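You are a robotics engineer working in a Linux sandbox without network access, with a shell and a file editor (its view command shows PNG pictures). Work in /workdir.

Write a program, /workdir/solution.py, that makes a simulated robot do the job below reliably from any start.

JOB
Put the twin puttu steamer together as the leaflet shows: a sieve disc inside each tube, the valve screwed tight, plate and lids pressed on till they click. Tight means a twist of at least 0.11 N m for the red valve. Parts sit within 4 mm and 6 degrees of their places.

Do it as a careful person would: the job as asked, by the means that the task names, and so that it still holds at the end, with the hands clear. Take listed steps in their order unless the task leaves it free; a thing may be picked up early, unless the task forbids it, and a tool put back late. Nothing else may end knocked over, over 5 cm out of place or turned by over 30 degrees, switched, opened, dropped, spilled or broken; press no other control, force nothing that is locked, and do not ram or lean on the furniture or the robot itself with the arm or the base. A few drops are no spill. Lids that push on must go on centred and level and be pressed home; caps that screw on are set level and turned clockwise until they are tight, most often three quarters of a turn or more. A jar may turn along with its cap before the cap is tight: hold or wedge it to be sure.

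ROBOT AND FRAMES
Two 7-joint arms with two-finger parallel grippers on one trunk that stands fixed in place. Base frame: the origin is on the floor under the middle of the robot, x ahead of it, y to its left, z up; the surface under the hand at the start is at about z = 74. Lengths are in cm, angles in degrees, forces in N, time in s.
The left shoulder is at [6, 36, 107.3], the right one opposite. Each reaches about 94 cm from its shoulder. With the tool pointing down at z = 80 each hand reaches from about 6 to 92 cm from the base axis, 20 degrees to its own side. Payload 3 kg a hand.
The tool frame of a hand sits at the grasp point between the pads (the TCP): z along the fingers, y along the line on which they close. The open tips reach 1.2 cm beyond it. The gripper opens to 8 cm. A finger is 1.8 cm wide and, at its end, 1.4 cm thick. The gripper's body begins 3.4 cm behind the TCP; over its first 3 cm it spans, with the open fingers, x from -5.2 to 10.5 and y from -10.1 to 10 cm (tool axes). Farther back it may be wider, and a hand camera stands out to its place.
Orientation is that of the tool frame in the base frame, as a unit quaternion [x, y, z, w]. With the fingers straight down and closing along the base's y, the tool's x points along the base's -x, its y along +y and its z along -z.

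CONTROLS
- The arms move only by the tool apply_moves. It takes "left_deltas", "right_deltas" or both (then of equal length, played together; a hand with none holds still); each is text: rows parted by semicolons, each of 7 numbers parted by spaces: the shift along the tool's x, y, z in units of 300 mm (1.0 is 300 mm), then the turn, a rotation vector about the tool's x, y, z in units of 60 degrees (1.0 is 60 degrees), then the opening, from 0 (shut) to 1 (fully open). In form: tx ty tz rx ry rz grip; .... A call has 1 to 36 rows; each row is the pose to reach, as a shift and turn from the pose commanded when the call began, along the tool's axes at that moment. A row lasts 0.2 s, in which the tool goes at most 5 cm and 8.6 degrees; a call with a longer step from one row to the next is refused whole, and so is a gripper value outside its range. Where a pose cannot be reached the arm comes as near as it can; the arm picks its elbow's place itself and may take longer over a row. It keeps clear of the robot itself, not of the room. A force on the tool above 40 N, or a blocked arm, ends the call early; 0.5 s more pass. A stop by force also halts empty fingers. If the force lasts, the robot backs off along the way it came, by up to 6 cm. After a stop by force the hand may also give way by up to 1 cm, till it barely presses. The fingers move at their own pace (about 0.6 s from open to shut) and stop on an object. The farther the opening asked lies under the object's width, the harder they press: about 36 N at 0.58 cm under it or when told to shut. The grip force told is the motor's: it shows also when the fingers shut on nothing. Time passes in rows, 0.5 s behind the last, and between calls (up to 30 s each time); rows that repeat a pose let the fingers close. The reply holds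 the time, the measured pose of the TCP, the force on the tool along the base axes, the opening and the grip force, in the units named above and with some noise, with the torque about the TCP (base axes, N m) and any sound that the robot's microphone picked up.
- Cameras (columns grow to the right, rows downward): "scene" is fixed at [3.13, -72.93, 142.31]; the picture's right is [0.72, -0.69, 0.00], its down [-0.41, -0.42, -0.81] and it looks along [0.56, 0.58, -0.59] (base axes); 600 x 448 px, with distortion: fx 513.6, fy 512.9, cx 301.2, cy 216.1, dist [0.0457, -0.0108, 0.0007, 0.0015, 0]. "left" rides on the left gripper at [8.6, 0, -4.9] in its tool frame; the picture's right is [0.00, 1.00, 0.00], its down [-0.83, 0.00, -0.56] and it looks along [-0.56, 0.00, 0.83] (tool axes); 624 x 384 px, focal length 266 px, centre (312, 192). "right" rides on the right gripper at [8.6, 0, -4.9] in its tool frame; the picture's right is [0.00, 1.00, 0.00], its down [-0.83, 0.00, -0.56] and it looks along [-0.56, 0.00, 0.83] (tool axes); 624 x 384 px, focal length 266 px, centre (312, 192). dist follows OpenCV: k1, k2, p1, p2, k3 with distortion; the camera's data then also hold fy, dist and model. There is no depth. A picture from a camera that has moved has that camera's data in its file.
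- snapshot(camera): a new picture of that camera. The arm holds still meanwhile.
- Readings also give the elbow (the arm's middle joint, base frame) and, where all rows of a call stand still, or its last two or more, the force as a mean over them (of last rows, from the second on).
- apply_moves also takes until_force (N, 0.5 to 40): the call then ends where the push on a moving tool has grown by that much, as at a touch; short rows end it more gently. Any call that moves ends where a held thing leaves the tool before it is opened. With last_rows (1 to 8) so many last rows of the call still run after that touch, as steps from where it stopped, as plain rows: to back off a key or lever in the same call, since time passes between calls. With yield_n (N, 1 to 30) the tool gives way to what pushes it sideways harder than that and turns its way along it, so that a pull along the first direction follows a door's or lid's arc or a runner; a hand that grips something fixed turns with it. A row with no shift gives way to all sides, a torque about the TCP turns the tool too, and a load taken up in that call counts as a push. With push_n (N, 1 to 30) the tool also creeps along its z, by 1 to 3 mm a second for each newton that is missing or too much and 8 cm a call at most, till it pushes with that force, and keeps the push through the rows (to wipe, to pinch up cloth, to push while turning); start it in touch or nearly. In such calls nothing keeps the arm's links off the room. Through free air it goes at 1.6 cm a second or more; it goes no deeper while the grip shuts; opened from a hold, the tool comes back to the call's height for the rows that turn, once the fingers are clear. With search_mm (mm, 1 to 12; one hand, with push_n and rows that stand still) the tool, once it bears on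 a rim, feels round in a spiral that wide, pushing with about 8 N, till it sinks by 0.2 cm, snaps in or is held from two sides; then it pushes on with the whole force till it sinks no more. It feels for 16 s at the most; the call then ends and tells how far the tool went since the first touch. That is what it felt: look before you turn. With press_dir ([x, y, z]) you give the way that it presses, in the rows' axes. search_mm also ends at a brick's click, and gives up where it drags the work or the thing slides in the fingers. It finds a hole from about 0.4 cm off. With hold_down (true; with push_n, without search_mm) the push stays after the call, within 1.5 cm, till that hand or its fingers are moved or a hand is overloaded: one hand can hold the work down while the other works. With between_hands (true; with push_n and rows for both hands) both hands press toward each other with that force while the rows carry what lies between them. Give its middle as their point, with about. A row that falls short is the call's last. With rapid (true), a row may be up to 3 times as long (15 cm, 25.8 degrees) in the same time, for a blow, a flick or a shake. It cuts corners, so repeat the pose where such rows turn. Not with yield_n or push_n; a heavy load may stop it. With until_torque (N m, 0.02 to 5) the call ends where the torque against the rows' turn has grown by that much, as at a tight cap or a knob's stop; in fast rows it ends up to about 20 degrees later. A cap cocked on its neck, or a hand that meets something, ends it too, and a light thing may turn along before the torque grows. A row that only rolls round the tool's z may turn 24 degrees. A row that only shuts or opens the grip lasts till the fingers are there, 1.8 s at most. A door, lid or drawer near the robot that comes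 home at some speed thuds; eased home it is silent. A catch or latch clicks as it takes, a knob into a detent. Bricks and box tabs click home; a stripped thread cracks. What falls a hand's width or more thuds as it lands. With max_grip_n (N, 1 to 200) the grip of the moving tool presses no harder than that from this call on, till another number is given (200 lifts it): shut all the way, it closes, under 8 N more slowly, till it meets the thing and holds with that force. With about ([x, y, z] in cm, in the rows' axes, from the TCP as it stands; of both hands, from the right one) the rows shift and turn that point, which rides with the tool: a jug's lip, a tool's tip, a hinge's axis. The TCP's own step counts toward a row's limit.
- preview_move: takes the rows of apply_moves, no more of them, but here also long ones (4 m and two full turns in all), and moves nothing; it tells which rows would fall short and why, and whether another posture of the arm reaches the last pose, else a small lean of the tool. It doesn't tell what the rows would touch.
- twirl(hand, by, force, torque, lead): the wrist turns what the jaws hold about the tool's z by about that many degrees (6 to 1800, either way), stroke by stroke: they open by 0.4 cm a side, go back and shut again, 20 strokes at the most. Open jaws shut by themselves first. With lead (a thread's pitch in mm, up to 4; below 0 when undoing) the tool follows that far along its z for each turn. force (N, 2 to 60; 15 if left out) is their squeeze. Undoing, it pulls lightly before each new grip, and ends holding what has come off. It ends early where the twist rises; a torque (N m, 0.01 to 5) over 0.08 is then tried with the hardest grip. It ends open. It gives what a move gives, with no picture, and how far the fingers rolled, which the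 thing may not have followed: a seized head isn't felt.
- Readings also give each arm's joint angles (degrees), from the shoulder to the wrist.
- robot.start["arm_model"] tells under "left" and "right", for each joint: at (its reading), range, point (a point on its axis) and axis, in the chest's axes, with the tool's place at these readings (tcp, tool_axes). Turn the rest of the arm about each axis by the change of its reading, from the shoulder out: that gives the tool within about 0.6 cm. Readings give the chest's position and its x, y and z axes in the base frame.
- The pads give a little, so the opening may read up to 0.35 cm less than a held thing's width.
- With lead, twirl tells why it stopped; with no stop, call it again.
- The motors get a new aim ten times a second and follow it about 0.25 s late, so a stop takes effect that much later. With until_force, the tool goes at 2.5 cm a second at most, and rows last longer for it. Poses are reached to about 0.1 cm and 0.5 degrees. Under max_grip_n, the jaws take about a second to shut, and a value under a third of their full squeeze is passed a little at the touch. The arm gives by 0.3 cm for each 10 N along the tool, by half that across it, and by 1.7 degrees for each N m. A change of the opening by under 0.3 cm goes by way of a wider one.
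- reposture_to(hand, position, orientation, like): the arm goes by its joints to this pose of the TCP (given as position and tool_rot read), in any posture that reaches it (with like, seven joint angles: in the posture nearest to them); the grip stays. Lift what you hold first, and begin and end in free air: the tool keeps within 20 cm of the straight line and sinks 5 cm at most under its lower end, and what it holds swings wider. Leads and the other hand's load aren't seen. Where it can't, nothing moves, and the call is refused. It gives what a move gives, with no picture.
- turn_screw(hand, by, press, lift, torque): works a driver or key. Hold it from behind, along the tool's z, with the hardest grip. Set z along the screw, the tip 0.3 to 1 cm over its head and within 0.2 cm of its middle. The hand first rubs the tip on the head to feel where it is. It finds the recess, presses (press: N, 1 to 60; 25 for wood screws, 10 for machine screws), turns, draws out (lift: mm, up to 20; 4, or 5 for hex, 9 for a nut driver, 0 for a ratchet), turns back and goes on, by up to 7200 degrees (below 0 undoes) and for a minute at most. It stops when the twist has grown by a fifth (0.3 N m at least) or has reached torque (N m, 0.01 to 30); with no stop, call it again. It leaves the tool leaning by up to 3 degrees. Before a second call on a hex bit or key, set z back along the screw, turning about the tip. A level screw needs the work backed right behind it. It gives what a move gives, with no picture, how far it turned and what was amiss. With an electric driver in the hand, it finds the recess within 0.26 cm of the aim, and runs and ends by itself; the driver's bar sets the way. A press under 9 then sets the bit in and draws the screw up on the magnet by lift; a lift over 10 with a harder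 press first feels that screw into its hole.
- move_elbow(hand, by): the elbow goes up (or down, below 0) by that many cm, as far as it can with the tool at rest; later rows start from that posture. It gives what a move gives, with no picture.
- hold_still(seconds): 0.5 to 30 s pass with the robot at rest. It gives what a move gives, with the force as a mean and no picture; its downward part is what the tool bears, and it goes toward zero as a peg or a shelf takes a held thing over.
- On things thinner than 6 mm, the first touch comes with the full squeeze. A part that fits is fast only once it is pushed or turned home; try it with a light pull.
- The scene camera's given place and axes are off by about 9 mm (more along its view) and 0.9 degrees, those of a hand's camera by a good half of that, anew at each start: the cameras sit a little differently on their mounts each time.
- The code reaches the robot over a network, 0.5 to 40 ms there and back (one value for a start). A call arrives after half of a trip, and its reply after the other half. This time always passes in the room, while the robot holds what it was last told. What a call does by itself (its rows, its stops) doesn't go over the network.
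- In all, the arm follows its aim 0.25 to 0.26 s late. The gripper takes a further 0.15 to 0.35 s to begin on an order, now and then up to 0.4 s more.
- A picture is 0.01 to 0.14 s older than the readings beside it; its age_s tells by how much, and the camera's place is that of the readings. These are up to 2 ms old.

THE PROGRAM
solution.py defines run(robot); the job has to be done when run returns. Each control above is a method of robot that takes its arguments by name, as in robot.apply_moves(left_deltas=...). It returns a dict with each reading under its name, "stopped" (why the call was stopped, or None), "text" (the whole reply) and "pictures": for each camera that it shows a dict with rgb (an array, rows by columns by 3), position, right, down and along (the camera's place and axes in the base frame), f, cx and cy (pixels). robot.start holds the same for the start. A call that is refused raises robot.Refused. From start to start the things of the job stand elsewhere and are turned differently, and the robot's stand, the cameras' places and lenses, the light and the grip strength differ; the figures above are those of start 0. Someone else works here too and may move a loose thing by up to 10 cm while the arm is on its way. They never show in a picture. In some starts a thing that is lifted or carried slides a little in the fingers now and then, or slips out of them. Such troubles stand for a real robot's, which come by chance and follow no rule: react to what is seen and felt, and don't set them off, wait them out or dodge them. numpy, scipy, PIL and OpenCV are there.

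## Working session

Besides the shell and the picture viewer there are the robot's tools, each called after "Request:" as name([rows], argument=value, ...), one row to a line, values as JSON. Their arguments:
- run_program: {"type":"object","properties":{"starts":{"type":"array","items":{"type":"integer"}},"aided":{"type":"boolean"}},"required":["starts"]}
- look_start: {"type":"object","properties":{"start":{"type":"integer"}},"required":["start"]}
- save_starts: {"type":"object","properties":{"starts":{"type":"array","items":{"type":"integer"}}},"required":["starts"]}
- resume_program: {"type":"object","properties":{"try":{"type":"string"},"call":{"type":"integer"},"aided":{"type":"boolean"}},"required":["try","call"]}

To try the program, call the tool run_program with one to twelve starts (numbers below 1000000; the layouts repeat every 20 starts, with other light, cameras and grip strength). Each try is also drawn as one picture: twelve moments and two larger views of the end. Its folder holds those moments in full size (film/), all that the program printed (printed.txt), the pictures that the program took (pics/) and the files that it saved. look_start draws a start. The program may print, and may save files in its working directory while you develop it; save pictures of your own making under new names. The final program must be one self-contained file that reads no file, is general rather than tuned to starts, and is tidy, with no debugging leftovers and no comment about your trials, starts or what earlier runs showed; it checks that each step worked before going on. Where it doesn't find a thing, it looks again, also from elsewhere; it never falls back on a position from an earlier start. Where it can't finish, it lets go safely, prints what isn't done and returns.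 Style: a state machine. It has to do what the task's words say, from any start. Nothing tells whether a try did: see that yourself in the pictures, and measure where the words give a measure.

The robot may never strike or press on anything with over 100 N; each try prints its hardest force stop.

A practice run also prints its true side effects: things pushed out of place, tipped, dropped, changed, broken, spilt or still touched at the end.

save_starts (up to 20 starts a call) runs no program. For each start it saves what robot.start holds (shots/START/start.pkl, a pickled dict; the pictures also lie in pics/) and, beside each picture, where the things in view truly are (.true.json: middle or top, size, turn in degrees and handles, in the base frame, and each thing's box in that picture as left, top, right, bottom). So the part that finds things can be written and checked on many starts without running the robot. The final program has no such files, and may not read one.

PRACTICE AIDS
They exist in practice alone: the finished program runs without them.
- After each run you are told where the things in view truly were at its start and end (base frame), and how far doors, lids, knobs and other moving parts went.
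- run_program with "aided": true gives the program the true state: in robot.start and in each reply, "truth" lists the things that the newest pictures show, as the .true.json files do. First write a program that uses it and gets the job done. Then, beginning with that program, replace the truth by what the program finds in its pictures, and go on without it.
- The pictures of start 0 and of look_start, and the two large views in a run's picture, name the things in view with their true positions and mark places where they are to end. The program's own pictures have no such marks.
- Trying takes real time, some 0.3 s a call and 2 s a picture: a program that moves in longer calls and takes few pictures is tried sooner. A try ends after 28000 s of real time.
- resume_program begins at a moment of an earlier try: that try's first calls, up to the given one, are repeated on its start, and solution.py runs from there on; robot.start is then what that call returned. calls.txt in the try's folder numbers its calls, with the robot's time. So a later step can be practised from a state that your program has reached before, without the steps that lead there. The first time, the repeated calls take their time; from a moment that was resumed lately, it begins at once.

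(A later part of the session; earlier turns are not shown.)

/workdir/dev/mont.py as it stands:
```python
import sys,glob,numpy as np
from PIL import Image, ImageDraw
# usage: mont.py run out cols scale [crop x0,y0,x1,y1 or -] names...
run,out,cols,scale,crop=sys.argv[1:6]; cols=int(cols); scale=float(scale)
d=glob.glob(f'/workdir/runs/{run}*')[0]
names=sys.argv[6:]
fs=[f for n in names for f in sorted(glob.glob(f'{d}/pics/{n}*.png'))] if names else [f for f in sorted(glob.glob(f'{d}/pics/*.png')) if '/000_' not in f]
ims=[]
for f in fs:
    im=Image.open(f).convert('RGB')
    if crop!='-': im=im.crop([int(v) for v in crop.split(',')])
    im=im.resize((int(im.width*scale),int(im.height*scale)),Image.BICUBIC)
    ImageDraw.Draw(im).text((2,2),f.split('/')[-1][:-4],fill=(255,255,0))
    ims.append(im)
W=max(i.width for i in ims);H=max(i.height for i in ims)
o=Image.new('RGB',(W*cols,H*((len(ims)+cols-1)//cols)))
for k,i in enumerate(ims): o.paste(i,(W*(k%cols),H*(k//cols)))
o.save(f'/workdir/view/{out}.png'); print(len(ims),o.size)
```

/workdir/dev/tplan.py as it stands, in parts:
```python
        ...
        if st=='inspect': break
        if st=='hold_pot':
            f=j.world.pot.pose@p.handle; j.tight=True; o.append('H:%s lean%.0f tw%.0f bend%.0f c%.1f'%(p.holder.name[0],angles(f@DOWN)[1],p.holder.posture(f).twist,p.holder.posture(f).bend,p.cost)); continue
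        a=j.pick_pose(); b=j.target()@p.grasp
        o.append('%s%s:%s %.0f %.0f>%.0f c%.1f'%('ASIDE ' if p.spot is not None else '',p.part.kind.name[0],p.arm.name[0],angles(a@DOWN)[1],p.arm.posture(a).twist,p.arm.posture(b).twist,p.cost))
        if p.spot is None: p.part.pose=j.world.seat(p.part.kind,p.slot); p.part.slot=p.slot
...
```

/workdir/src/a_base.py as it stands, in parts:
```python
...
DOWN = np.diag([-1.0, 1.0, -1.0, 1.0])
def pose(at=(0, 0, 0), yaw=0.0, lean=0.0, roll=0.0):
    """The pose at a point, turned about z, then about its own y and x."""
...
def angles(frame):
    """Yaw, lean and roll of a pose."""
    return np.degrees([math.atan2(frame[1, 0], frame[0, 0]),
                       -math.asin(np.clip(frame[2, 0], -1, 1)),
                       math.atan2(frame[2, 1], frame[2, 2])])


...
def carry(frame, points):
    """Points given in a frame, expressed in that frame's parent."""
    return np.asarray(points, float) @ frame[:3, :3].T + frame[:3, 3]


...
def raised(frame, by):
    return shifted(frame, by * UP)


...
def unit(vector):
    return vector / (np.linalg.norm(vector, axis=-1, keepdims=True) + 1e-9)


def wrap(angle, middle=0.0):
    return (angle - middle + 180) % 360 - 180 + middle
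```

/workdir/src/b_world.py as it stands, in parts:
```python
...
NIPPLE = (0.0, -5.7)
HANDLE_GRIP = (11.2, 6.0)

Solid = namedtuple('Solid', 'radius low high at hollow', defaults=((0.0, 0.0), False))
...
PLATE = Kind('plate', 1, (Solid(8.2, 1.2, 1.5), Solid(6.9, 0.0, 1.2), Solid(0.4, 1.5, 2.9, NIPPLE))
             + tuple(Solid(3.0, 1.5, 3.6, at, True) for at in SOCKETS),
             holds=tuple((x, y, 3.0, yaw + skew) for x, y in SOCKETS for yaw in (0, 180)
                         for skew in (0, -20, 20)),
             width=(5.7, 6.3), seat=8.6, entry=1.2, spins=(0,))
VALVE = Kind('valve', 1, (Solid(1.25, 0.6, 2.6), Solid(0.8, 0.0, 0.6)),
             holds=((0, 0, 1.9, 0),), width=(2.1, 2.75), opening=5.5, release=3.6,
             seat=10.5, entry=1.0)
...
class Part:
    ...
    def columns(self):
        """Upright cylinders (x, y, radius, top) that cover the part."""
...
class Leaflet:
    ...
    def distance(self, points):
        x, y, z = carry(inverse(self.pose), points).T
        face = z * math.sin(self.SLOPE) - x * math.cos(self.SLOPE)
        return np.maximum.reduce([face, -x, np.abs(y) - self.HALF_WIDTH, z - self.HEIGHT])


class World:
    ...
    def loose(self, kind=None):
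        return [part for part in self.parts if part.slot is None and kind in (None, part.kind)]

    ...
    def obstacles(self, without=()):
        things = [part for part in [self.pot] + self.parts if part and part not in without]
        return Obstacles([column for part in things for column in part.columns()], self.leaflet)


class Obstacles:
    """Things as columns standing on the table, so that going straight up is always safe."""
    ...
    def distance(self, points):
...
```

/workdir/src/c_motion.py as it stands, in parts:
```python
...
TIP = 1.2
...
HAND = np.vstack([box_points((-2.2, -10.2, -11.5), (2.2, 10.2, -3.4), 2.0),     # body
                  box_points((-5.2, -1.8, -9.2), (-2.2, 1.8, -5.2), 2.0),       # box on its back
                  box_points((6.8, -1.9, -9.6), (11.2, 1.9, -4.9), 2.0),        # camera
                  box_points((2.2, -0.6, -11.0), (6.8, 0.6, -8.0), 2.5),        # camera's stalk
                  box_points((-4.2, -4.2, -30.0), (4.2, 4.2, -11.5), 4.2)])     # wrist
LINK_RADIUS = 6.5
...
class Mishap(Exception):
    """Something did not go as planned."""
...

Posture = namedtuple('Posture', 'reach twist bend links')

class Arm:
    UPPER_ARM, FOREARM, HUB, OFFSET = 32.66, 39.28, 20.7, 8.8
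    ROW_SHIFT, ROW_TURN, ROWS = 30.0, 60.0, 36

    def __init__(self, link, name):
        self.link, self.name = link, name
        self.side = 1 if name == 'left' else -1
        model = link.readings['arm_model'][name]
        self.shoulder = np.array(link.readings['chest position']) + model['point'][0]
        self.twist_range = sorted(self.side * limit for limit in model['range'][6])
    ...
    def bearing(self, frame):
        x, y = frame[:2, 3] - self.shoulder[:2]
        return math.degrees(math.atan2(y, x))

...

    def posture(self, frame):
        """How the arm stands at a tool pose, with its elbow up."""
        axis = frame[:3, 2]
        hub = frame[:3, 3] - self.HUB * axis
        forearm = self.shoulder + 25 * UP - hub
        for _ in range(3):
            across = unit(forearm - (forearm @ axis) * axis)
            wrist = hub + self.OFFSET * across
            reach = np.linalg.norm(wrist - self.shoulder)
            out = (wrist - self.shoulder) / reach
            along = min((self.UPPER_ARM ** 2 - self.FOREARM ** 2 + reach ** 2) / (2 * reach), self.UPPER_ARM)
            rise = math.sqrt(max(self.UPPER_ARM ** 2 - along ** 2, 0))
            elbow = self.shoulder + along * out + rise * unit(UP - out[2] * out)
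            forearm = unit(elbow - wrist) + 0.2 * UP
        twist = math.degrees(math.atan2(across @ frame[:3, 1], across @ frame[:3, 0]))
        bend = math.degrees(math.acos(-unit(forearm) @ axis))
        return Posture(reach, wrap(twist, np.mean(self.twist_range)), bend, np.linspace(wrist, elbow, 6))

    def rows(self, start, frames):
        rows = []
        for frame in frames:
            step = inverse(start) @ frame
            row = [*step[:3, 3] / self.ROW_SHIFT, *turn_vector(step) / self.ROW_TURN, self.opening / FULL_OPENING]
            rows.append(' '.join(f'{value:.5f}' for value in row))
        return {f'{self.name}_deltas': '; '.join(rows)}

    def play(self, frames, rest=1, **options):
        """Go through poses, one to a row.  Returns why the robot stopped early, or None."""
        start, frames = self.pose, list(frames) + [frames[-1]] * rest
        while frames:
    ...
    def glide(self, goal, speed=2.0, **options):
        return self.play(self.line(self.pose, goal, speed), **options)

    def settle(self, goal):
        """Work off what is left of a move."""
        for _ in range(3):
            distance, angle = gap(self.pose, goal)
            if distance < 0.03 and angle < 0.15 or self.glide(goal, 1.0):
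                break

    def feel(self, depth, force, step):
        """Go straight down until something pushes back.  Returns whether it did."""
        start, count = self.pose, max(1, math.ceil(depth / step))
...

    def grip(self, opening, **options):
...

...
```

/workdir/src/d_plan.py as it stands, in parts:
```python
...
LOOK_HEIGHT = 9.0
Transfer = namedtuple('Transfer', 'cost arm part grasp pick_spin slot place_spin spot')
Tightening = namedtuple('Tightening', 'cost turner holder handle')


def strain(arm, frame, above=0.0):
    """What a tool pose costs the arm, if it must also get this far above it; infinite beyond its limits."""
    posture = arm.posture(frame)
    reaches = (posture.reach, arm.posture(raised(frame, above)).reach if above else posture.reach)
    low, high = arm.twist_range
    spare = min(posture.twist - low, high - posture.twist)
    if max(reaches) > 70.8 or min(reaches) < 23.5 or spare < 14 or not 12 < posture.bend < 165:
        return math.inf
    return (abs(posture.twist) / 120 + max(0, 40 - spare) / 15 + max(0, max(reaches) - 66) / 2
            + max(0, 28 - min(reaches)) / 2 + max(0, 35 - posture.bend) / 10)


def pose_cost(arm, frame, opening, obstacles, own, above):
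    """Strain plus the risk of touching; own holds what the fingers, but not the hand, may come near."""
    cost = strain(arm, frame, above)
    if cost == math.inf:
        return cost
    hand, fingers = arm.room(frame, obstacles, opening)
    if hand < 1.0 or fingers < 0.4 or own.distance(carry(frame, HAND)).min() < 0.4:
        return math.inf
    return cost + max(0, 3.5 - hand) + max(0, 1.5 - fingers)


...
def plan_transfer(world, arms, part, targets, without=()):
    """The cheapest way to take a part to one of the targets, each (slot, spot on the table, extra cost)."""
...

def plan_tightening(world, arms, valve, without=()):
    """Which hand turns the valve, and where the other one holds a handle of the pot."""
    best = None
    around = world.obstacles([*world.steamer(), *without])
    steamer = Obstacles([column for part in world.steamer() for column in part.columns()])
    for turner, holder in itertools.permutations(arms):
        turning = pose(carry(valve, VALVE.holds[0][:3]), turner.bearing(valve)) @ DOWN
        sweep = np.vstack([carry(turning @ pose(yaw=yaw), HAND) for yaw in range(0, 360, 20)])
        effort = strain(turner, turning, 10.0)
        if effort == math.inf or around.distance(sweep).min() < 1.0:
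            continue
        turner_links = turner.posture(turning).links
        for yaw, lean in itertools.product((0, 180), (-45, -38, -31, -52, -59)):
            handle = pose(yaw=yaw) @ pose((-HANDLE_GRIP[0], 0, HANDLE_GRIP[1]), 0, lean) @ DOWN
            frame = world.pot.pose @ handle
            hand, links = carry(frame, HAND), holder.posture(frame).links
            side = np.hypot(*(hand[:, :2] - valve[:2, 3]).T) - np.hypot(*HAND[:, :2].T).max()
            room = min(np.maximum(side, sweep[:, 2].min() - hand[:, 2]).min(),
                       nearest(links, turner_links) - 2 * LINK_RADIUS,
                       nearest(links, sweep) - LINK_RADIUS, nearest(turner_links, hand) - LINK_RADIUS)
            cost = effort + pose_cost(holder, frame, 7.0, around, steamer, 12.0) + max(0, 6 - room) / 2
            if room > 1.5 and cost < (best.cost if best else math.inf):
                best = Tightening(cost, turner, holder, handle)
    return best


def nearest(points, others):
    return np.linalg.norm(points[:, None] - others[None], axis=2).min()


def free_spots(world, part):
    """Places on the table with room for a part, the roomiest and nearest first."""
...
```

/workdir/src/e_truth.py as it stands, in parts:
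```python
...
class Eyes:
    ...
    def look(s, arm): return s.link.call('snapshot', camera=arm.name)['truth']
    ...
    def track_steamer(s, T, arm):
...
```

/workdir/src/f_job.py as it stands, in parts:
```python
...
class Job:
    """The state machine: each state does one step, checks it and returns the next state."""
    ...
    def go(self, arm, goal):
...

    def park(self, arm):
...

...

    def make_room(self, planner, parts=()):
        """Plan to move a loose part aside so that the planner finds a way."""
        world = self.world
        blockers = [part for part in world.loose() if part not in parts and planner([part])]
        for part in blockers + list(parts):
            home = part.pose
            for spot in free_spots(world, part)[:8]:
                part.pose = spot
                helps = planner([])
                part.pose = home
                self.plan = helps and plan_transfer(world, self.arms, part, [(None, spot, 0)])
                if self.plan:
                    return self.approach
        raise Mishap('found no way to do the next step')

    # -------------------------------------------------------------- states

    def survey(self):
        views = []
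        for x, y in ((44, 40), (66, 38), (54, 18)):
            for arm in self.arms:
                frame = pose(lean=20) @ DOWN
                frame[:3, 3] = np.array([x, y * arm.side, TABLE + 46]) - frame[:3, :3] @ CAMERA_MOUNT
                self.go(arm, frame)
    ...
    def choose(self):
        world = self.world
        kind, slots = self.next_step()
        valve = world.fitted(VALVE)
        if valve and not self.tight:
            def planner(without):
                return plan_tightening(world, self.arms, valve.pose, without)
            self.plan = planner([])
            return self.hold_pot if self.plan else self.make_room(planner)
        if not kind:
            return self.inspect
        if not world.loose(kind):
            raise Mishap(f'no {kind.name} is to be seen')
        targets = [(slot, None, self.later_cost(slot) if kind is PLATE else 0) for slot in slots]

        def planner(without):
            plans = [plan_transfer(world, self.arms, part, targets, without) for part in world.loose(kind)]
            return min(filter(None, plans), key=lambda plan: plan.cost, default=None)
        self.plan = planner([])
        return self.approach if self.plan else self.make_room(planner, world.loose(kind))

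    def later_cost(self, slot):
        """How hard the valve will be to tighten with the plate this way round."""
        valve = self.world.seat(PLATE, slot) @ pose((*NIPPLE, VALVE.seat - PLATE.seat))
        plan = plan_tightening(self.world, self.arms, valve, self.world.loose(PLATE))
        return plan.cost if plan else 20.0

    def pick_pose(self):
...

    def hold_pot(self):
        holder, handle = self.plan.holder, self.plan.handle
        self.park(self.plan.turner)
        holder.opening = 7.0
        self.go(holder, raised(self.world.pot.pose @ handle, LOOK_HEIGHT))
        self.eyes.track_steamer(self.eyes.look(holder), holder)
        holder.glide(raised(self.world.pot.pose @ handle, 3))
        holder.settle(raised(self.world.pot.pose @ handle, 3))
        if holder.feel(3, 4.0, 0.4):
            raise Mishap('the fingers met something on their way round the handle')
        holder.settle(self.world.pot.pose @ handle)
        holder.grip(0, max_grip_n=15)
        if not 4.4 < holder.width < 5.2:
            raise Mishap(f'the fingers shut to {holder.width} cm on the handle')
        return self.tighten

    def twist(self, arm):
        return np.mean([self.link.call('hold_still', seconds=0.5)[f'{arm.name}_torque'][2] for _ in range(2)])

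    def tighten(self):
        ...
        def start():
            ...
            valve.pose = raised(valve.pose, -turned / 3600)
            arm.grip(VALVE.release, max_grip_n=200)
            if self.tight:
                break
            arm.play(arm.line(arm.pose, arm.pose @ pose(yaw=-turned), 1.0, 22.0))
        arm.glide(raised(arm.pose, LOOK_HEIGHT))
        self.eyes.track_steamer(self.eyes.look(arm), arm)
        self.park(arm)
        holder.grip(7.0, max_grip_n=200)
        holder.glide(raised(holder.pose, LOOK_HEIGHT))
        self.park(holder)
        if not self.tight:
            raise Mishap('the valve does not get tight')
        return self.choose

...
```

```bash
cd /workdir; python3 - <<'E'
import re
p='src/d_plan.py'; s=open(p).read()
a=s.index('def plan_tightening'); b=s.index('def nearest')
s=s[:a]+'''def wedges():
    """Tool poses in the pot's frame with the shut fingers beside a handle, where they stop it turning clockwise."""
    tips = np.array(list(itertools.product((-0.9, 0.9), (-1.4, 1.4), (-0.9, TIP))))
    for yaw, skew, lean in itertools.product((0, 180), range(-40, 41, 10), (-16, -22, -28, -35, -43, -52)):
        frame = pose((-HANDLE.middle, 0, HANDLE.height), skew, lean) @ DOWN
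        frame[1, 3] = HANDLE.half_width + 0.25 - carry(frame, tips)[:, 1].min()
        yield pose(yaw=yaw) @ frame, abs(skew) / 40


def plan_tightening(world, arms, valve, without=()):
    """Which hand turns the valve, and where the other one wedges a handle of the pot."""
    best = None
    around = world.obstacles([*world.steamer(), *without])
    steamer = Obstacles([column for part in world.steamer() for column in part.columns()]
                        + Part(PLATE, valve @ pose((-NIPPLE[0], -NIPPLE[1], PLATE.seat - VALVE.seat))).columns())
    for turner, holder in itertools.permutations(arms):
        turning = pose(carry(valve, VALVE.holds[0][:3]), turner.bearing(valve)) @ DOWN
        sweep = np.vstack([carry(turning @ pose(yaw=yaw), HAND) for yaw in range(0, 360, 20)])
        effort = strain(turner, turning, 10.0)
        if effort == math.inf or around.distance(sweep).min() < 1.0:
            continue
        turner_links = turner.posture(turning).links

        def off_sweep(points):
            side = np.hypot(*(points[:, :2] - valve[:2, 3]).T) - np.hypot(*HAND[:, :2].T).max()
            return np.maximum(side, sweep[:, 2].min() - points[:, 2]).min()
        for wedge, cost in wedges():
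            frame = world.pot.pose @ wedge
            hand, links = carry(frame, HAND), holder.posture(frame).links
            room = min(off_sweep(hand), off_sweep(links) - LINK_RADIUS,
                       nearest(links, turner_links) - 2 * LINK_RADIUS, nearest(turner_links, hand) - LINK_RADIUS)
            if room > 1.5:
                cost += effort + pose_cost(holder, frame, 0.0, around, steamer, 12.0) + max(0, 5 - room)
                if cost < (best.cost if best else math.inf):
                    best = Tightening(cost, turner, holder, wedge)
    return best


'''+s[b:]
s=s.replace("'cost turner holder handle'","'cost turner holder wedge'")
open(p,'w').write(s)
p='src/b_world.py'; s=open(p).read()
s=s.replace("HANDLE_GRIP = (11.2, 6.0)\n","HANDLE = namedtuple('Handle', 'middle half_width height')(11.0, 2.4, 6.1)\n")
open(p,'w').write(s)
p='src/f_job.py'; s=open(p).read()
a=s.index('    def hold_pot'); b=s.index('    def twist')
s=s[:a]+'''    def wedge_pot(self):
        holder, pot = self.plan.holder, self.world.pot
        self.park(self.plan.turner)
        holder.opening = 0.0
        self.go(holder, raised(pot.pose @ self.plan.wedge, LOOK_HEIGHT))
        self.eyes.track_steamer(self.eyes.look(holder), holder)
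        holder.glide(raised(pot.pose @ self.plan.wedge, 3))
        holder.settle(raised(pot.pose @ self.plan.wedge, 3))
        if holder.feel(3, 4.0, 0.4):
            raise Mishap('the fingers met something on their way down beside the handle')
        holder.settle(pot.pose @ self.plan.wedge)
        return self.tighten

'''+s[b:]
s=s.replace('self.hold_pot','self.wedge_pot').replace("        holder.grip(7.0, max_grip_n=200)\n","")
open(p,'w').write(s)
p='dev/tplan.py'; s=open(p).read()
s=s.replace("'hold_pot'","'wedge_pot'").replace("p.handle","p.wedge").replace("o.append('%s%s:%s %.0f","(p.spot is not None or p.part.kind is PLATE) and o.append('%s%s:%s %.0f").replace("(p.holder.name[0],angles","(p.holder.name[0]+' skew%.0f'%wrap(angles(p.wedge@DOWN)[0]),angles")
open(p,'w').write(s)
E
python3 dev/tplan.py $(seq 0 19)
```

```text
0 2.4s p:l -0 -51>35 c8.7 | H:l skew150 lean-35 tw79 bend12 c6.2
1 2.3s p:r -0 50>-24 c7.9 | H:l skew140 lean-35 tw10 bend14 c5.7
2 2.3s p:l -0 -81>-96 c9.3 | H:l skew-40 lean-22 tw99 bend26 c7.7
3 2.9s p:l 12 5>-72 c7.2 | H:r skew-10 lean-35 tw89 bend20 c5.0
4 2.8s p:l -0 -4>-151 c10.5 | H:l skew140 lean-35 tw-60 bend14 c8.4
5 2.3s p:r -0 48>68 c4.7 | H:l skew170 lean-35 tw-110 bend48 c3.7
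6 2.8s p:r -0 16>60 c6.7 | H:l skew0 lean-35 tw-106 bend54 c5.4
7 3.3s p:l -0 -18>-163 c6.5 | H:r skew170 lean-35 tw143 bend78 c4.0
8 2.6s p:l -0 -73>23 c6.0 | H:l skew-20 lean-35 tw15 bend17 c4.9
9 1.8s p:r -0 21>-34 c20.5 | FAIL found no way to do the next step
10 3.6s p:l 12 4>-49 c5.7 | H:l skew-10 lean-35 tw-121 bend47 c3.8
11 2.5s p:l -0 38>37 c6.1 | H:l skew140 lean-28 tw-17 bend18 c5.3
12 2.2s p:l -0 -75>-59 c5.5 | H:l skew-180 lean-35 tw-106 bend45 c4.3
13 2.5s p:l 12 -34>-55 c7.1 | H:l skew-10 lean-35 tw-117 bend54 c4.8
14 2.2s p:l -0 -90>17 c7.6 | H:r skew-20 lean-35 tw133 bend77 c4.7
15 1.8s p:r -0 41>59 c6.9 | H:l skew-10 lean-35 tw-121 bend47 c3.8
16 3.2s p:r -0 -30>-29 c10.4 | H:r skew10 lean-35 tw-93 bend14 c9.9
17 2.4s p:r -0 183>25 c7.7 | H:l skew170 lean-35 tw-127 bend43 c4.3
18 2.6s p:r -0 44>-82 c6.9 | H:r skew-20 lean-28 tw135 bend45 c5.5
19 2.2s p:l -0 -90>78 c7.4 | H:r skew-180 lean-35 tw-43 bend17 c5.0
```

```bash
cd /workdir; python3 - <<'E'
p='src/c_motion.py'; s=open(p).read()
a=s.index('    def posture'); b=s.index('    def rows')
s=s[:a]+'''    def posture(self, frame):
        """The easiest way for the arm to stand at a tool pose: the elbow up, the wrist off its limits."""
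        low, high = self.twist_range
        twist = np.tile(np.arange(low + 12, high - 12, 1.0), 2)
        back = -frame[:3, 2]
        across = np.outer(np.cos(np.radians(twist)), frame[:3, 0]) + np.outer(np.sin(np.radians(twist)), frame[:3, 1])
        wrist = frame[:3, 3] + self.HUB * back + self.OFFSET * across
        reach = np.linalg.norm(self.shoulder - wrist, axis=1)
        inward = (self.shoulder - wrist) / reach[:, None]
        corner = np.arccos(np.clip((self.FOREARM ** 2 + reach ** 2 - self.UPPER_ARM ** 2)
                                   / (2 * self.FOREARM * reach), -1, 1))
        along, sideways = inward @ back, (inward * across).sum(axis=1)
        ratio = np.cos(corner + self.CRANK) / np.hypot(along, sideways)
        bend = np.arctan2(sideways, along) + np.repeat([1, -1], len(twist) // 2) * np.arccos(np.clip(ratio, -1, 1))
        forearm = np.outer(np.cos(bend), back) + np.sin(bend)[:, None] * across
        bulge = unit(forearm - (forearm * inward).sum(axis=1)[:, None] * inward)
        swivel = np.degrees(np.arccos(np.clip(bulge[:, 2] / np.sqrt(1 - inward[:, 2] ** 2), -1, 1)))
        roll = np.degrees(np.arccos(np.clip((np.cross(bulge, inward) * np.cross(back, across)).sum(axis=1), -1, 1)))
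        bend = wrap(np.degrees(bend), 73)
        strain = (swivel / 12 + (roll / 70) ** 2 + np.abs(twist) / 120
                  + np.maximum(0, 40 - np.minimum(twist - low, high - twist)) / 15
                  + np.maximum(0, reach - 66) / 2 + np.maximum(0, 28 - reach) / 2)
        strain[(np.abs(ratio) > 1) | (reach > 70.8) | (reach < 23.5) | (bend < -22) | (bend > 168)
               | (roll > 140) | (swivel > 50)] = math.inf
        best = np.argmin(strain if strain.min() < math.inf else reach)
        elbow = wrist[best] + self.FOREARM * (math.cos(corner[best]) * inward[best] + math.sin(corner[best]) * bulge[best])
        return Posture(strain[best], twist[best], np.linspace(wrist[best], elbow, 6), bend[best], roll[best], swivel[best])

'''+s[b:]
s=s.replace("'reach twist bend links'","'strain twist links bend roll swivel'").replace("UPPER_ARM, FOREARM, HUB, OFFSET = 32.66, 39.28, 20.7, 8.8","UPPER_ARM, FOREARM, HUB, OFFSET, CRANK = 32.66, 39.28, 20.7, 8.8, math.radians(12.1)")
open(p,'w').write(s)
p='src/d_plan.py'; s=open(p).read()
a=s.index('    posture = arm.posture(frame)'); b=s.index('def pose_cost')
s=s[:a]+'''    return max(arm.posture(raised(frame, height)).strain for height in (0.0, above))


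'''+s[b:]
s=s.replace("def strain(arm, frame, above=0.0)","def strain(arm, frame, above)")
open(p,'w').write(s)
p='dev/tplan.py'; s=open(p).read()
s=s.replace("bend%.0f c","bend%.0f roll%.0f sw%.0f c").replace("p.holder.posture(f).bend,","*p.holder.posture(f)[3:],").replace("wrap(angles(p.wedge@DOWN)[0])","wrap(2*angles(p.wedge@DOWN)[0])/2").replace("' skew%.0f'%wrap(2*angles(p.wedge@DOWN)[0])/2","' skew%.0f'%(wrap(2*angles(p.wedge@DOWN)[0])/2)")
open(p,'w').write(s)
E
python3 - <<'E'
import pickle
exec(''.join(open('/workdir/src/'+f).read() for f in ['a_base.py','b_world.py','c_motion.py','d_plan.py','e_truth.py','f_job.py']))
class Rb: pass
r=Rb(); r.start=pickle.load(open(f'/workdir/shots/0/start.pkl','rb')); j=Job(r)
for l in pickle.load(open('/workdir/runs/014_start5/log.pkl','rb'))[4:]:
    a=j.arms[l['cam']=='right']; f=pose(l['p']); f[:3,:3]=l['R']; p=a.posture(f)
    print(a.name,np.round(l['q']),np.round(l['elbow']),'|',np.round([p.strain,p.roll,p.bend,p.twist*a.side,p.swivel],0),np.round(p.links[-1]))
E
python3 dev/tplan.py $(seq 0 19)
```

```text
left [16. 16.  0. 87.  6. 96. 16.] [ 22.  31. 136.] | [ 0.  6. 97. 16.  1.] [ 22.  31. 136.]
right [10. 15.  6. 88.  4. 96. 17.] [ 22. -32. 135.] | [ 0.  5. 96. 16.  1.] [ 22. -32. 136.]
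left [42. 36.  4. 78. -3. 65. 75.] [ 24.  18. 128.] | [ 1.  1. 65. 74.  0.] [ 24.  18. 128.]
left [ 39.  65.   9.  27.  -3. 101.  39.] [ 30.  15. 113.] | [ inf 178. 126.  39. 177.] [ 30.  15. 113.]
left [ 21.  41.  23.  73. -16.  69. -77.] [ 30.  23. 126.] | [  1.   1.  68. -84.   1.] [ 27.  20. 127.]
left [ 22.  15.  18.  97.  -5.  68. -20.] [ 20.  28. 136.] | [  0.   1.  68. -23.   1.] [ 19.  26. 136.]
right [ 10.  13.  19. 115.  -5.  53.  79.] [ 20. -31. 137.] | [ 1.  0. 53. 75.  1.] [ 19. -29. 136.]
right [  6.  42.  23.  73. -12.  96.   7.] [ 32. -30. 126.] | [ 0.  1. 95. -0.  1.] [ 31. -26. 126.]
right [-18.  15.  37. 114. -12.  54. -77.] [ 22. -36. 136.] | [  1.   0.  53. -85.   0.] [ 20. -31. 136.]
right [-22. -12.  38. 128.   8.  62. -31.] [  8. -31. 140.] | [  0.   0.  62. -24.   1.] [  9. -35. 140.]
0 5.6s p:l -0 -50>35 c5.4 | H:l skew-40 lean-28 tw3 bend-20 roll10 sw0 c3.8
1 7.5s p:r -0 50>-24 c4.3 | H:l skew-40 lean-28 tw-6 bend-12 roll10 sw0 c3.6
2 6.0s p:l -0 -81>-96 c7.9 | H:l skew-40 lean-28 tw79 bend9 roll5 sw27 c6.4
3 7.9s p:l -0 7>-84 c4.6 | H:r skew-40 lean-28 tw0 bend-2 roll8 sw4 c3.8
4 7.0s p:l -0 -4>-151 c7.6 | H:l skew-40 lean-28 tw11 bend-16 roll25 sw0 c6.3
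5 7.0s p:l -0 -61>-54 c5.3 | H:l skew-10 lean-35 tw-113 bend45 roll49 sw1 c4.3
6 7.9s p:r -0 16>60 c6.6 | H:l skew0 lean-35 tw-108 bend52 roll46 sw0 c5.9
7 7.4s p:l -0 -18>19 c6.7 | H:l skew-40 lean-22 tw0 bend-14 roll36 sw5 c5.3
8 6.0s p:l -0 -73>23 c4.6 | H:l skew-20 lean-28 tw-3 bend-15 roll6 sw0 c3.8
9 4.2s p:r -0 21>-34 c20.5 | FAIL found no way to do the next step
10 7.3s p:l -0 5>-59 c5.2 | H:l skew-10 lean-35 tw-126 bend44 roll54 sw0 c4.6
11 6.1s p:l -0 38>37 c5.2 | H:l skew-40 lean-22 tw1 bend-18 roll5 sw0 c4.5
12 5.5s p:l -0 -75>-59 c6.2 | H:l skew0 lean-35 tw-109 bend42 roll51 sw1 c5.0
13 7.5s p:l -0 -49>-64 c6.3 | H:l skew-10 lean-35 tw-120 bend51 roll46 sw1 c5.3
14 5.8s p:l -0 -90>16 c5.9 | H:r skew-20 lean-28 tw132 bend67 roll26 sw0 c4.9
15 5.6s p:l -0 -75>-59 c6.5 | H:l skew-10 lean-35 tw-126 bend45 roll54 sw0 c4.6
16 7.7s p:r -0 -30>-29 c5.1 | H:l skew-40 lean-28 tw3 bend-12 roll6 sw0 c4.6
17 6.4s p:r -0 183>24 c8.0 | H:l skew-20 lean-35 tw-136 bend45 roll52 sw1 c4.8
18 6.1s p:l -0 -76>10 c6.0 | H:l skew-40 lean-28 tw-5 bend-22 roll50 sw7 c5.2
19 6.0s p:l -0 -90>78 c6.0 | H:r skew-10 lean-28 tw14 bend-18 roll35 sw0 c4.5
```

```bash
cd /workdir; python3 - <<'E'
p='src/f_job.py'; s=open(p).read()
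a=s.index('    def make_room'); b=s.index('    # -------------------------------------------------------------- states')
s=s[:a]+'''    def make_room(self, planner, wanted=()):
        """Plan to set a loose part down elsewhere, one that is in the way or is wanted itself, so that the planner finds a way."""
        world = self.world
        blockers = [part for part in world.loose() if part not in wanted]
        if planner(blockers):
            for part in sorted(blockers, key=lambda part: part.kind.height):
                if planner([other for other in blockers if other is not part]):
                    blockers.remove(part)
        else:
            blockers = []
        for part in blockers + list(wanted):
            home = part.pose
            for spot in free_spots(world, part)[:8]:
                part.pose = spot
                helps = planner([other for other in blockers if other is not part])
                part.pose = home
                self.plan = helps and plan_transfer(world, self.arms, part, [(None, spot, 0)])
                if self.plan:
                    return self.approach
        raise Mishap('found no way to do the next step')

'''+s[b:]
s=s.replace('''        plan = plan_tightening(self.world, self.arms, valve, self.world.loose(PLATE))
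        return plan.cost if plan else 20.0
''','''        for without, extra in ((self.world.loose(PLATE), 0.0), (self.world.loose(), 8.0)):
            plan = plan_tightening(self.world, self.arms, valve, without)
            if plan:
                return plan.cost + extra
        return 40.0
''')
open(p,'w').write(s)
E
python3 dev/tplan.py 9; ./mk.sh src/a_base.py src/b_world.py src/c_motion.py src/d_plan.py src/e_truth.py src/f_job.py src/z_dev.py
```

```text
9 9.5s p:l -0 -92>36 c12.8 | ASIDE t:r -0 2>5 c0.1 | H:l skew-10 lean-28 tw7 bend-10 roll36 sw14 c6.1
```

Request:
run_program(starts=[0], aided=true)

```text
start 0: the program did not end by itself; ended at 9472 s after 11470 calls; force stops 1, the hardest at 40 N; side effects: none; picture: runs/015_start0/film.png
truly, at the start (base frame, cm): puttu pot middle [57.9, -3.6, 78.7], turned 176.0 degrees; orange gasket middle [69.8, -27.9, 74.8], turned -90.0 degrees; sieve disc middle [71.7, 38.9, 75.8], turned -94.0 degrees; puttu tube middle [50.4, -22.9, 80.7], turned -106.0 degrees; sieve disc middle [57.6, 38.2, 75.8], turned 147.0 degrees; puttu tube middle [67.6, -48.1, 80.7], turned -107.0 degrees; socket plate middle [61.4, 20.7, 75.8], turned -63.0 degrees; red valve middle [39.7, 10.1, 75.3], turned 168.0 degrees; tube lid middle [49.6, -35.8, 75.5], turned 179.0 degrees; tube lid middle [52.7, -51.5, 75.5], turned 128.0 degrees; leaflet middle [87.0, -6.3, 87.3], turned -90.0 degrees
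truly, at the end (base frame, cm): puttu pot middle [44.0, -8.3, 78.7], turned -117.0 degrees; orange gasket middle [44.0, -8.4, 83.0], turned -25.0 degrees; sieve disc middle [71.7, 38.9, 75.8], turned -94.0 degrees; puttu tube middle [54.8, -27.6, 80.7], turned -131.0 degrees; sieve disc middle [57.6, 38.2, 75.8], turned 147.0 degrees; puttu tube middle [67.6, -48.1, 80.7], turned -107.0 degrees; socket plate middle [44.0, -8.3, 84.4], turned 59.0 degrees; red valve middle [49.0, -11.3, 85.5], turned -179.0 degrees; tube lid middle [49.6, -35.8, 75.5], turned 179.0 degrees; tube lid middle [52.7, -51.5, 75.5], turned 128.0 degrees; leaflet middle [87.0, -6.3, 87.3], turned -90.0 degrees
```

```bash
cd /workdir; head -50 runs/015_start0/out.txt | cut -c1-200; tail -3 runs/015_start0/out.txt | cut -c1-200
```

```text
[26 0s] SLID gasket [ 0.19 -0.12 -0.05] tilt 0
[30 0s] SLID gasket [0.11 0.07 0.12] tilt 1
[36 48s] seat gasket touched False short 0.83 []
[39 0s]   seated gasket [ 0.  -0.1  0. ] tilt 0
[63 88s] seat plate touched True short 0.20 []
[64 93s] heard snap
[64 93s]   press 22.0 ['snap'] short 0.00
[67 0s]   seated plate [-0.1 -0.1  0. ] tilt 0
[91 133s] seat valve touched True short 0.37 []
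[94 0s]   seated valve [-0.   -0.11  0.  ] tilt 0
[121 182s]   stroke 0 turned 160 twist -0.040 z 86.28 w 2.58 [0.5, -2.4, -0.6]  []
[124 187s]   stroke 0 turned 240 twist 0.000 z 86.28 w 2.58 [0.3, 0.2, -0.6]  []
[134 204s]   stroke 1 turned 160 twist 0.015 z 86.36 w 2.50 [0.6, 0.4, -1.5]  []
[137 209s]   stroke 1 turned 240 twist 0.025 z 86.32 w 2.49 [0.3, 0.2, 0.1]  []
[147 225s]   stroke 2 turned 160 twist -0.015 z 86.21 w 2.41 [-0.6, 0.6, 0.2]  []
[150 230s]   stroke 2 turned 240 twist -0.020 z 86.17 w 2.40 [0.6, -1.6, -0.1]  []
[160 246s]   stroke 3 turned 160 twist -0.025 z 86.19 w 2.54 [0.1, -0.6, 0.1]  []
[163 250s]   stroke 3 turned 240 twist 0.015 z 86.18 w 2.54 [0.1, 0.0, 0.9]  []
[173 266s]   stroke 4 turned 113 twist -0.020 z 86.04 w 2.54 [1.2, -1.7, -0.1] stopped in row 13 (right hand) []
[176 268s]   stroke 4 turned 115 twist 0.085 z 86.05 w 2.44 [0.9, 0.3, -0.8] stopped in row 2 (right hand): []
[179 272s]   stroke 4 turned 116 twist 0.015 z 86.05 w 2.44 [-1.2, 0.7, 0.5] stopped in row 2 (right hand): []
[182 274s]   stroke 4 turned 117 twist 0.020 z 86.04 w 2.45 [0.9, -0.9, -0.3] stopped in row 2 (right hand): []
[185 277s]   stroke 4 turned 117 twist 0.085 z 86.04 w 2.44 [-0.7, -0.3, -0.7] stopped in row 2 (right hand): []
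[188 280s]   stroke 4 turned 117 twist 0.050 z 86.04 w 2.44 [-0.1, -1.7, 0.4] stopped in row 2 (right hand): []
[191 283s]   stroke 4 turned 117 twist 0.055 z 86.03 w 2.48 [0.4, 0.4, 0.4] stopped in row 2 (right hand): []
[194 286s]   stroke 4 turned 118 twist 0.025 z 86.02 w 2.48 [0.2, -2.3, -0.5] stopped in row 2 (right hand): []
[197 288s]   stroke 4 turned 118 twist 0.075 z 86.02 w 2.48 [-0.6, 0.4, -0.5] stopped in row 2 (right hand): []
[200 291s]   stroke 4 turned 119 twist 0.010 z 86.02 w 2.48 [0.0, -1.2, -0.4] stopped in row 2 (right hand): []
[203 294s]   stroke 4 turned 119 twist 0.100 z 86.02 w 2.43 [0.5, 0.5, -0.4] stopped in row 2 (right hand): []
[206 297s]   stroke 4 turned 120 twist 0.025 z 86.02 w 2.44 [0.0, -0.8, 0.2] stopped in row 2 (right hand): []
[209 300s]   stroke 4 turned 120 twist 0.085 z 86.01 w 2.46 [0.1, 0.5, -0.3] stopped in row 2 (right hand): []
[212 303s]   stroke 4 turned 120 twist 0.070 z 86.02 w 2.46 [-0.5, -0.1, 0.2] stopped in row 2 (right hand): []
[215 306s]   stroke 4 turned 120 twist 0.070 z 86.02 w 2.46 [1.1, -0.5, 0.7] stopped in row 2 (right hand): []
[218 308s]   stroke 4 turned 120 twist 0.075 z 86.02 w 2.46 [0.6, -1.0, 0.0] stopped in row 2 (right hand): []
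[221 312s]   stroke 4 turned 122 twist 0.080 z 86.01 w 2.46 [-0.3, -0.8, -0.1] stopped in row 3 (right hand): []
[224 314s]   stroke 4 turned 122 twist 0.055 z 86.01 w 2.46 [1.1, -0.7, -0.6] stopped in row 2 (right hand): []
[227 317s]   stroke 4 turned 122 twist 0.060 z 86.01 w 2.46 [-0.4, -0.6, 0.6] stopped in row 2 (right hand): []
[230 320s]   stroke 4 turned 122 twist 0.070 z 86.01 w 2.50 [-0.3, -0.4, 0.4] stopped in row 2 (right hand): []
[233 323s]   stroke 4 turned 127 twist 0.070 z 86.00 w 2.57 [1.1, 0.5, 0.5] stopped in row 2 (right hand): []
[236 326s]   stroke 4 turned 128 twist 0.045 z 86.00 w 2.57 [-1.1, 0.3, 0.4] stopped in row 2 (right hand): []
[239 329s]   stroke 4 turned 134 twist 0.005 z 86.00 w 2.53 [1.6, -0.4, 0.7] stopped in row 3 (right hand): []
[242 332s]   stroke 4 turned 137 twist -0.075 z 86.00 w 2.53 [2.0, -0.3, -1.2] stopped in row 2 (right hand): []
[245 335s]   stroke 4 turned 140 twist -0.070 z 85.99 w 2.45 [-0.4, -0.1, 0.1] stopped in row 2 (right hand): []
[248 338s]   stroke 4 turned 147 twist 0.000 z 85.99 w 2.37 [-0.6, 0.7, -1.0] stopped in row 3 (right hand): []
[251 341s]   stroke 4 turned 149 twist 0.030 z 85.99 w 2.37 [0.3, 0.4, 0.0] stopped in row 2 (right hand): []
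[254 343s]   stroke 4 turned 150 twist 0.005 z 85.99 w 2.37 [-0.2, 0.1, 0.8] stopped in row 2 (right hand): []
[257 346s]   stroke 4 turned 152 twist -0.020 z 85.99 w 2.37 [2.4, -0.6, -0.2] stopped in row 2 (right hand): []
[260 349s]   stroke 4 turned 152 twist 0.070 z 85.99 w 2.37 [0.3, 1.2, -0.1] stopped in row 2 (right hand): []
[263 352s]   stroke 4 turned 155 twist 0.020 z 85.99 w 2.37 [0.8, -0.7, 0.3] stopped in row 2 (right hand): []
[266 355s]   stroke 4 turned 157 twist 0.015 z 85.99 w 2.36 [0.7, -1.0, -0.6] stopped in row 2 (right hand): []
[11467 9469s] finish: the left hand did not arrive (out of reach)
[11468 9470s] finish: the left hand did not arrive (out of reach)
[11469 9471s] finish: the left hand did not arrive (out of reach)
```

```bash
cd /workdir; grep -v "stroke" runs/015_start0/out.txt | sed -n 9,30p | cut -c1-200; python3 - <<'E'
import pickle,numpy as np
L=pickle.load(open('/workdir/runs/015_start0/log.pkl','rb'))
print(len(L), [ (i,round(L[i]['wall'])) for i in (14,30,64,94,118,173,300,600,1000,len(L)-1)])
def T(e,n):
    t=[t for t in e['r'].get('truth',[]) if t['name']==n]
    return (t[0]['centre'],t[0]['yaw'],t[0]['tilt']) if t else None
for i in list(range(94,112))+list(range(120,330,13)):
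    e=L[i]; r=e['r']
    print(i,e['name'][:5],e['state'],r.get('left_position'),np.round(r.get('left_joint angles',[])).astype(int).tolist(),r.get('left_contact_force'),r.get('right_torque',[0,0,0])[2],T(e,'puttu pot'),T(e,'red valve'))
print(L[172]['r']['stopped'])
import itertools
print([(k,len(list(g))) for k,g in itertools.groupby(e['state'] for e in L)][:60])
pickle.dump(L[:700],open('/workdir/runs/015_start0/log.pkl','wb'))
E
python3 dev/mont.py 015 m 3 0.8 - 09 10 11 | tail -1; ls runs/015_start0/pics/*.png | wc -l
```

```text
[91 133s] seat valve touched True short 0.37 []
[94 0s]   seated valve [-0.   -0.11  0.  ] tilt 0
[373 0s] POT MOVED 12.714165328483029
[377 511s] tighten: the valve does not get tight
[628 838s] heard pop
[629 841s] heard snap
[643 860s] stopped stopped in row 4 (right hand): the force on the tool passed its limit at 40 N (the readings are from after the stop); the commanded pose is now the me
[645 0s] POT MOVED 4.841487374764075
[649 876s] tighten: the valve does not get tight
[684 927s] tighten: the fingers met something on their way round the valve
[691 937s] survey: the left hand did not arrive (out of reach)
[698 944s] survey: the left hand did not arrive (out of reach)
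[704 948s] survey: the left hand did not arrive (out of reach)
[710 952s] survey: the left hand did not arrive (out of reach)
[716 956s] survey: the left hand did not arrive (out of reach)
[717 957s] finish: the left hand did not arrive (out of reach)
[718 957s] finish: the left hand did not arrive (out of reach)
[719 958s] finish: the left hand did not arrive (out of reach)
[720 959s] finish: the left hand did not arrive (out of reach)
[721 960s] finish: the left hand did not arrive (out of reach)
[722 960s] finish: the left hand did not arrive (out of reach)
[723 961s] finish: the left hand did not arrive (out of reach)
11450 [(14, 28), (30, 59), (64, 131), (94, 189), (118, 233), (173, 411), (300, 734), (600, 1431), (1000, 2338), (11449, 27961)]
94 apply wedge_pot [42.23, 45.9, 105.66] [16, -34, -30, 150, -18, 62, 0] [0.9, -0.2, -0.5] -0.01 ([57.8, -3.7, 78.7], 176.0, 0) ([57.4, -9.5, 85.8], 119.0, 0)
95 apply wedge_pot [46.98, 1.75, 89.15] [36, 13, 12, 143, 47, -6, -45] [-0.3, 0.8, 0.5] -0.02 ([57.8, -3.7, 78.7], 176.0, 0) ([57.4, -9.5, 85.8], 119.0, 0)
96 snaps wedge_pot None [] None 0 ([57.8, -3.7, 78.7], 176.0, 0) ([57.4, -9.5, 85.8], 119.0, 0)
97 apply wedge_pot [47.3, 1.44, 83.08] [16, 28, 33, 140, 48, -18, -52] [-0.4, 0.1, -0.6] -0.01 ([57.8, -3.7, 78.7], 176.0, 0) ([57.4, -9.5, 85.8], 119.0, 0)
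98 apply wedge_pot [47.17, 1.7, 83.02] [17, 27, 32, 140, 49, -18, -52] [-0.3, 0.1, 0.1] 0.02 ([57.8, -3.7, 78.7], 176.0, 0) ([57.4, -9.5, 85.8], 119.0, 0)
99 apply wedge_pot [47.17, 1.68, 83.16] [14, 27, 34, 140, 47, -18, -52] [0.4, 0.4, -0.1] 0.02 ([57.8, -3.7, 78.7], 176.0, 0) ([57.4, -9.5, 85.8], 119.0, 0)
100 apply wedge_pot [47.12, 1.61, 83.1] [17, 27, 32, 140, 48, -17, -52] [-0.2, -0.8, -0.9] 0.01 ([57.8, -3.7, 78.7], 176.0, 0) ([57.4, -9.5, 85.8], 119.0, 0)
101 apply wedge_pot [47.09, 1.78, 80.07] [14, 34, 34, 139, 44, -22, -51] [-0.2, -0.1, -0.9] 0.0 ([57.8, -3.7, 78.7], 176.0, 0) ([57.4, -9.5, 85.8], 119.0, 0)
102 apply wedge_pot [47.12, 1.6, 80.05] [15, 34, 33, 138, 44, -22, -51] [0.2, 0.8, -0.6] -0.02 ([57.8, -3.7, 78.7], 176.0, 0) ([57.4, -9.5, 85.8], 119.0, 0)
103 apply wedge_pot [47.11, 1.59, 80.15] [14, 34, 34, 139, 44, -23, -51] [-0.1, -0.4, -0.2] 0.0 ([57.8, -3.7, 78.7], 176.0, 0) ([57.4, -9.5, 85.8], 119.0, 0)
104 apply wedge_pot [47.18, 1.67, 80.04] [13, 34, 34, 139, 43, -23, -51] [0.0, 0.3, 0.1] 0.02 ([57.8, -3.7, 78.7], 176.0, 0) ([57.4, -9.5, 85.8], 119.0, 0)
105 apply tighten [47.17, 1.66, 80.06] [13, 34, 34, 139, 43, -23, -51] [-0.2, -1.2, 0.0] 0.03 ([57.8, -3.7, 78.7], 176.0, 0) ([57.4, -9.5, 85.8], 119.0, 0)
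106 apply tighten [47.21, 1.7, 80.04] [13, 34, 34, 139, 43, -23, -51] [0.1, -0.7, -0.4] 0.0 ([57.8, -3.7, 78.7], 176.0, 0) ([57.4, -9.5, 85.8], 119.0, 0)
107 snaps tighten None [] None 0 ([57.8, -3.7, 78.7], 176.0, 0) ([57.4, -9.5, 85.8], 119.0, 0)
108 apply tighten [47.2, 1.7, 80.05] [13, 34, 34, 139, 43, -23, -51] [0.5, -0.4, 0.4] 0.01 ([57.8, -3.7, 78.7], 176.0, 0) ([57.4, -9.5, 85.8], 119.0, 0)
109 apply tighten [47.19, 1.69, 80.04] [13, 34, 34, 139, 43, -23, -51] [0.4, 0.1, 0.2] -0.03 ([57.8, -3.7, 78.7], 176.0, 0) ([57.4, -9.5, 85.8], 119.0, 0)
110 apply tighten [47.2, 1.7, 80.04] [13, 34, 34, 139, 43, -23, -51] [0.5, 0.7, 0.5] 0.0 ([57.8, -3.7, 78.7], 176.0, 0) ([57.4, -9.5, 85.8], 119.0, 0)
111 apply tighten [47.19, 1.69, 80.04] [13, 34, 34, 139, 43, -23, -51] [0.0, 0.5, -0.3] 0.0 ([57.8, -3.7, 78.7], 176.0, 0) ([57.4, -9.5, 85.8], 119.0, 0)
120 hold_ tighten [47.2, 1.69, 80.04] [13, 34, 34, 139, 43, -23, -51] [-0.1, -0.5, 0.3] -0.03 ([57.9, -3.5, 78.8], 176.0, 0) ([57.5, -9.3, 85.8], -41.0, 0)
133 hold_ tighten [47.2, 1.69, 80.04] [13, 34, 34, 139, 43, -23, -51] [0.3, 0.1, -0.2] 0.02 ([57.9, -3.6, 78.8], 175.0, 0) ([57.4, -9.4, 85.8], 79.0, 0)
146 hold_ tighten [47.2, 1.69, 80.04] [13, 34, 34, 139, 43, -23, -51] [-0.4, 0.2, 0.9] -0.02 ([57.9, -3.6, 78.7], 175.0, 0) ([57.4, -9.3, 85.6], -159.0, 0)
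159 hold_ tighten [47.19, 1.7, 80.04] [13, 34, 34, 139, 42, -23, -51] [-0.6, 0.1, 0.1] -0.04 ([58.0, -3.5, 78.7], 175.0, 0) ([57.5, -9.3, 85.5], -37.0, 0)
172 hold_ tighten [47.2, 1.68, 80.04] [13, 34, 34, 139, 42, -23, -51] [0.2, 0.6, -0.5] 0.01 ([57.8, -3.8, 78.7], 176.0, 0) ([57.4, -9.6, 85.5], 127.0, 0)
185 apply tighten [47.21, 1.7, 80.05] [13, 34, 34, 139, 42, -23, -51] [1.5, 1.5, -0.1] 0.0 ([57.9, -3.7, 78.7], 173.0, 0) ([57.2, -9.5, 85.5], 116.0, 0)
198 hold_ tighten [47.21, 1.72, 80.04] [13, 34, 34, 139, 42, -23, -51] [-0.4, 0.1, -0.1] 0.01 ([57.9, -3.9, 78.7], 173.0, 0) ([57.2, -9.7, 85.5], 115.0, 0)
211 hold_ tighten [47.21, 1.72, 80.03] [13, 34, 34, 139, 42, -23, -51] [1.4, 1.2, -0.3] 0.1 ([57.9, -4.0, 78.7], 172.0, 0) ([57.1, -9.8, 85.5], 114.0, 0)
224 apply tighten [47.2, 1.72, 80.04] [13, 34, 34, 139, 42, -23, -51] [-1.1, 1.0, -0.1] 0.0 ([57.8, -4.1, 78.7], 172.0, 0) ([57.0, -9.8, 85.5], 114.0, 0)
237 hold_ tighten [47.25, 1.81, 80.03] [13, 34, 34, 139, 42, -23, -51] [0.4, 1.0, 0.1] 0.01 ([57.6, -4.2, 78.7], 173.0, 0) ([56.8, -9.9, 85.5], 123.0, 0)
250 hold_ tighten [47.25, 1.81, 80.03] [13, 34, 34, 139, 42, -23, -51] [-0.2, 0.5, 0.4] 0.05 ([57.4, -4.1, 78.7], 173.0, 0) ([56.7, -9.9, 85.5], 124.0, 0)
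263 apply tighten [47.24, 1.8, 80.03] [13, 34, 34, 139, 42, -23, -51] [-0.5, -0.1, -0.7] 0.01 ([57.3, -4.1, 78.7], 174.0, 0) ([56.6, -9.8, 85.5], 118.0, 0)
276 hold_ tighten [47.25, 1.81, 80.03] [13, 34, 34, 139, 42, -23, -51] [0.1, 0.1, 1.1] 0.01 ([57.4, -4.3, 78.7], 170.0, 0) ([56.3, -10.0, 85.5], 113.0, 0)
289 hold_ tighten [47.26, 1.84, 80.03] [13, 34, 34, 139, 42, -23, -51] [0.2, -1.0, 0.1] -0.09 ([57.0, -4.6, 78.7], 168.0, 0) ([55.8, -10.2, 85.5], 110.0, 0)
302 apply tighten [47.24, 1.92, 79.98] [12, 34, 34, 139, 42, -23, -51] [0.8, -0.2, 0.4] 0.01 ([54.5, -12.4, 78.7], -64.0, 0) ([59.8, -9.9, 85.5], -122.0, 0)
315 hold_ tighten [47.24, 1.91, 79.98] [12, 34, 34, 139, 42, -23, -50] [-0.6, -0.2, -0.4] 0.02 ([52.9, -9.7, 78.7], -110.0, 0) ([58.3, -11.8, 85.5], -168.0, 0)
328 hold_ tighten [47.24, 1.91, 79.98] [12, 34, 34, 139, 42, -23, -50] [-0.4, 0.1, 0.6] 0.02 ([52.6, -8.3, 78.7], -133.0, 0) ([56.7, -12.3, 85.5], 169.0, 0)
None
[('survey', 12), ('approach', 3), ('grasp', 11), ('bring', 4), ('seat', 6), ('release', 3), ('approach', 3), ('grasp', 11), ('bring', 4), ('seat', 7), ('release', 3), ('approach', 3), ('grasp', 11), ('bring', 4), ('seat', 6), ('release', 3), ('wedge_pot', 11), ('tighten', 272), ('recover', 4), ('survey', 12), ('wedge_pot', 11), ('tighten', 245), ('recover', 4), ('survey', 12), ('wedge_pot', 11), ('tighten', 8), ('recover', 6), ('survey', 1), ('recover', 6), ('survey', 1), ('recover', 5), ('survey', 1), ('recover', 5), ('survey', 1), ('recover', 5), ('survey', 1), ('finish', 10734)]
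7 (1497, 921)
66
```

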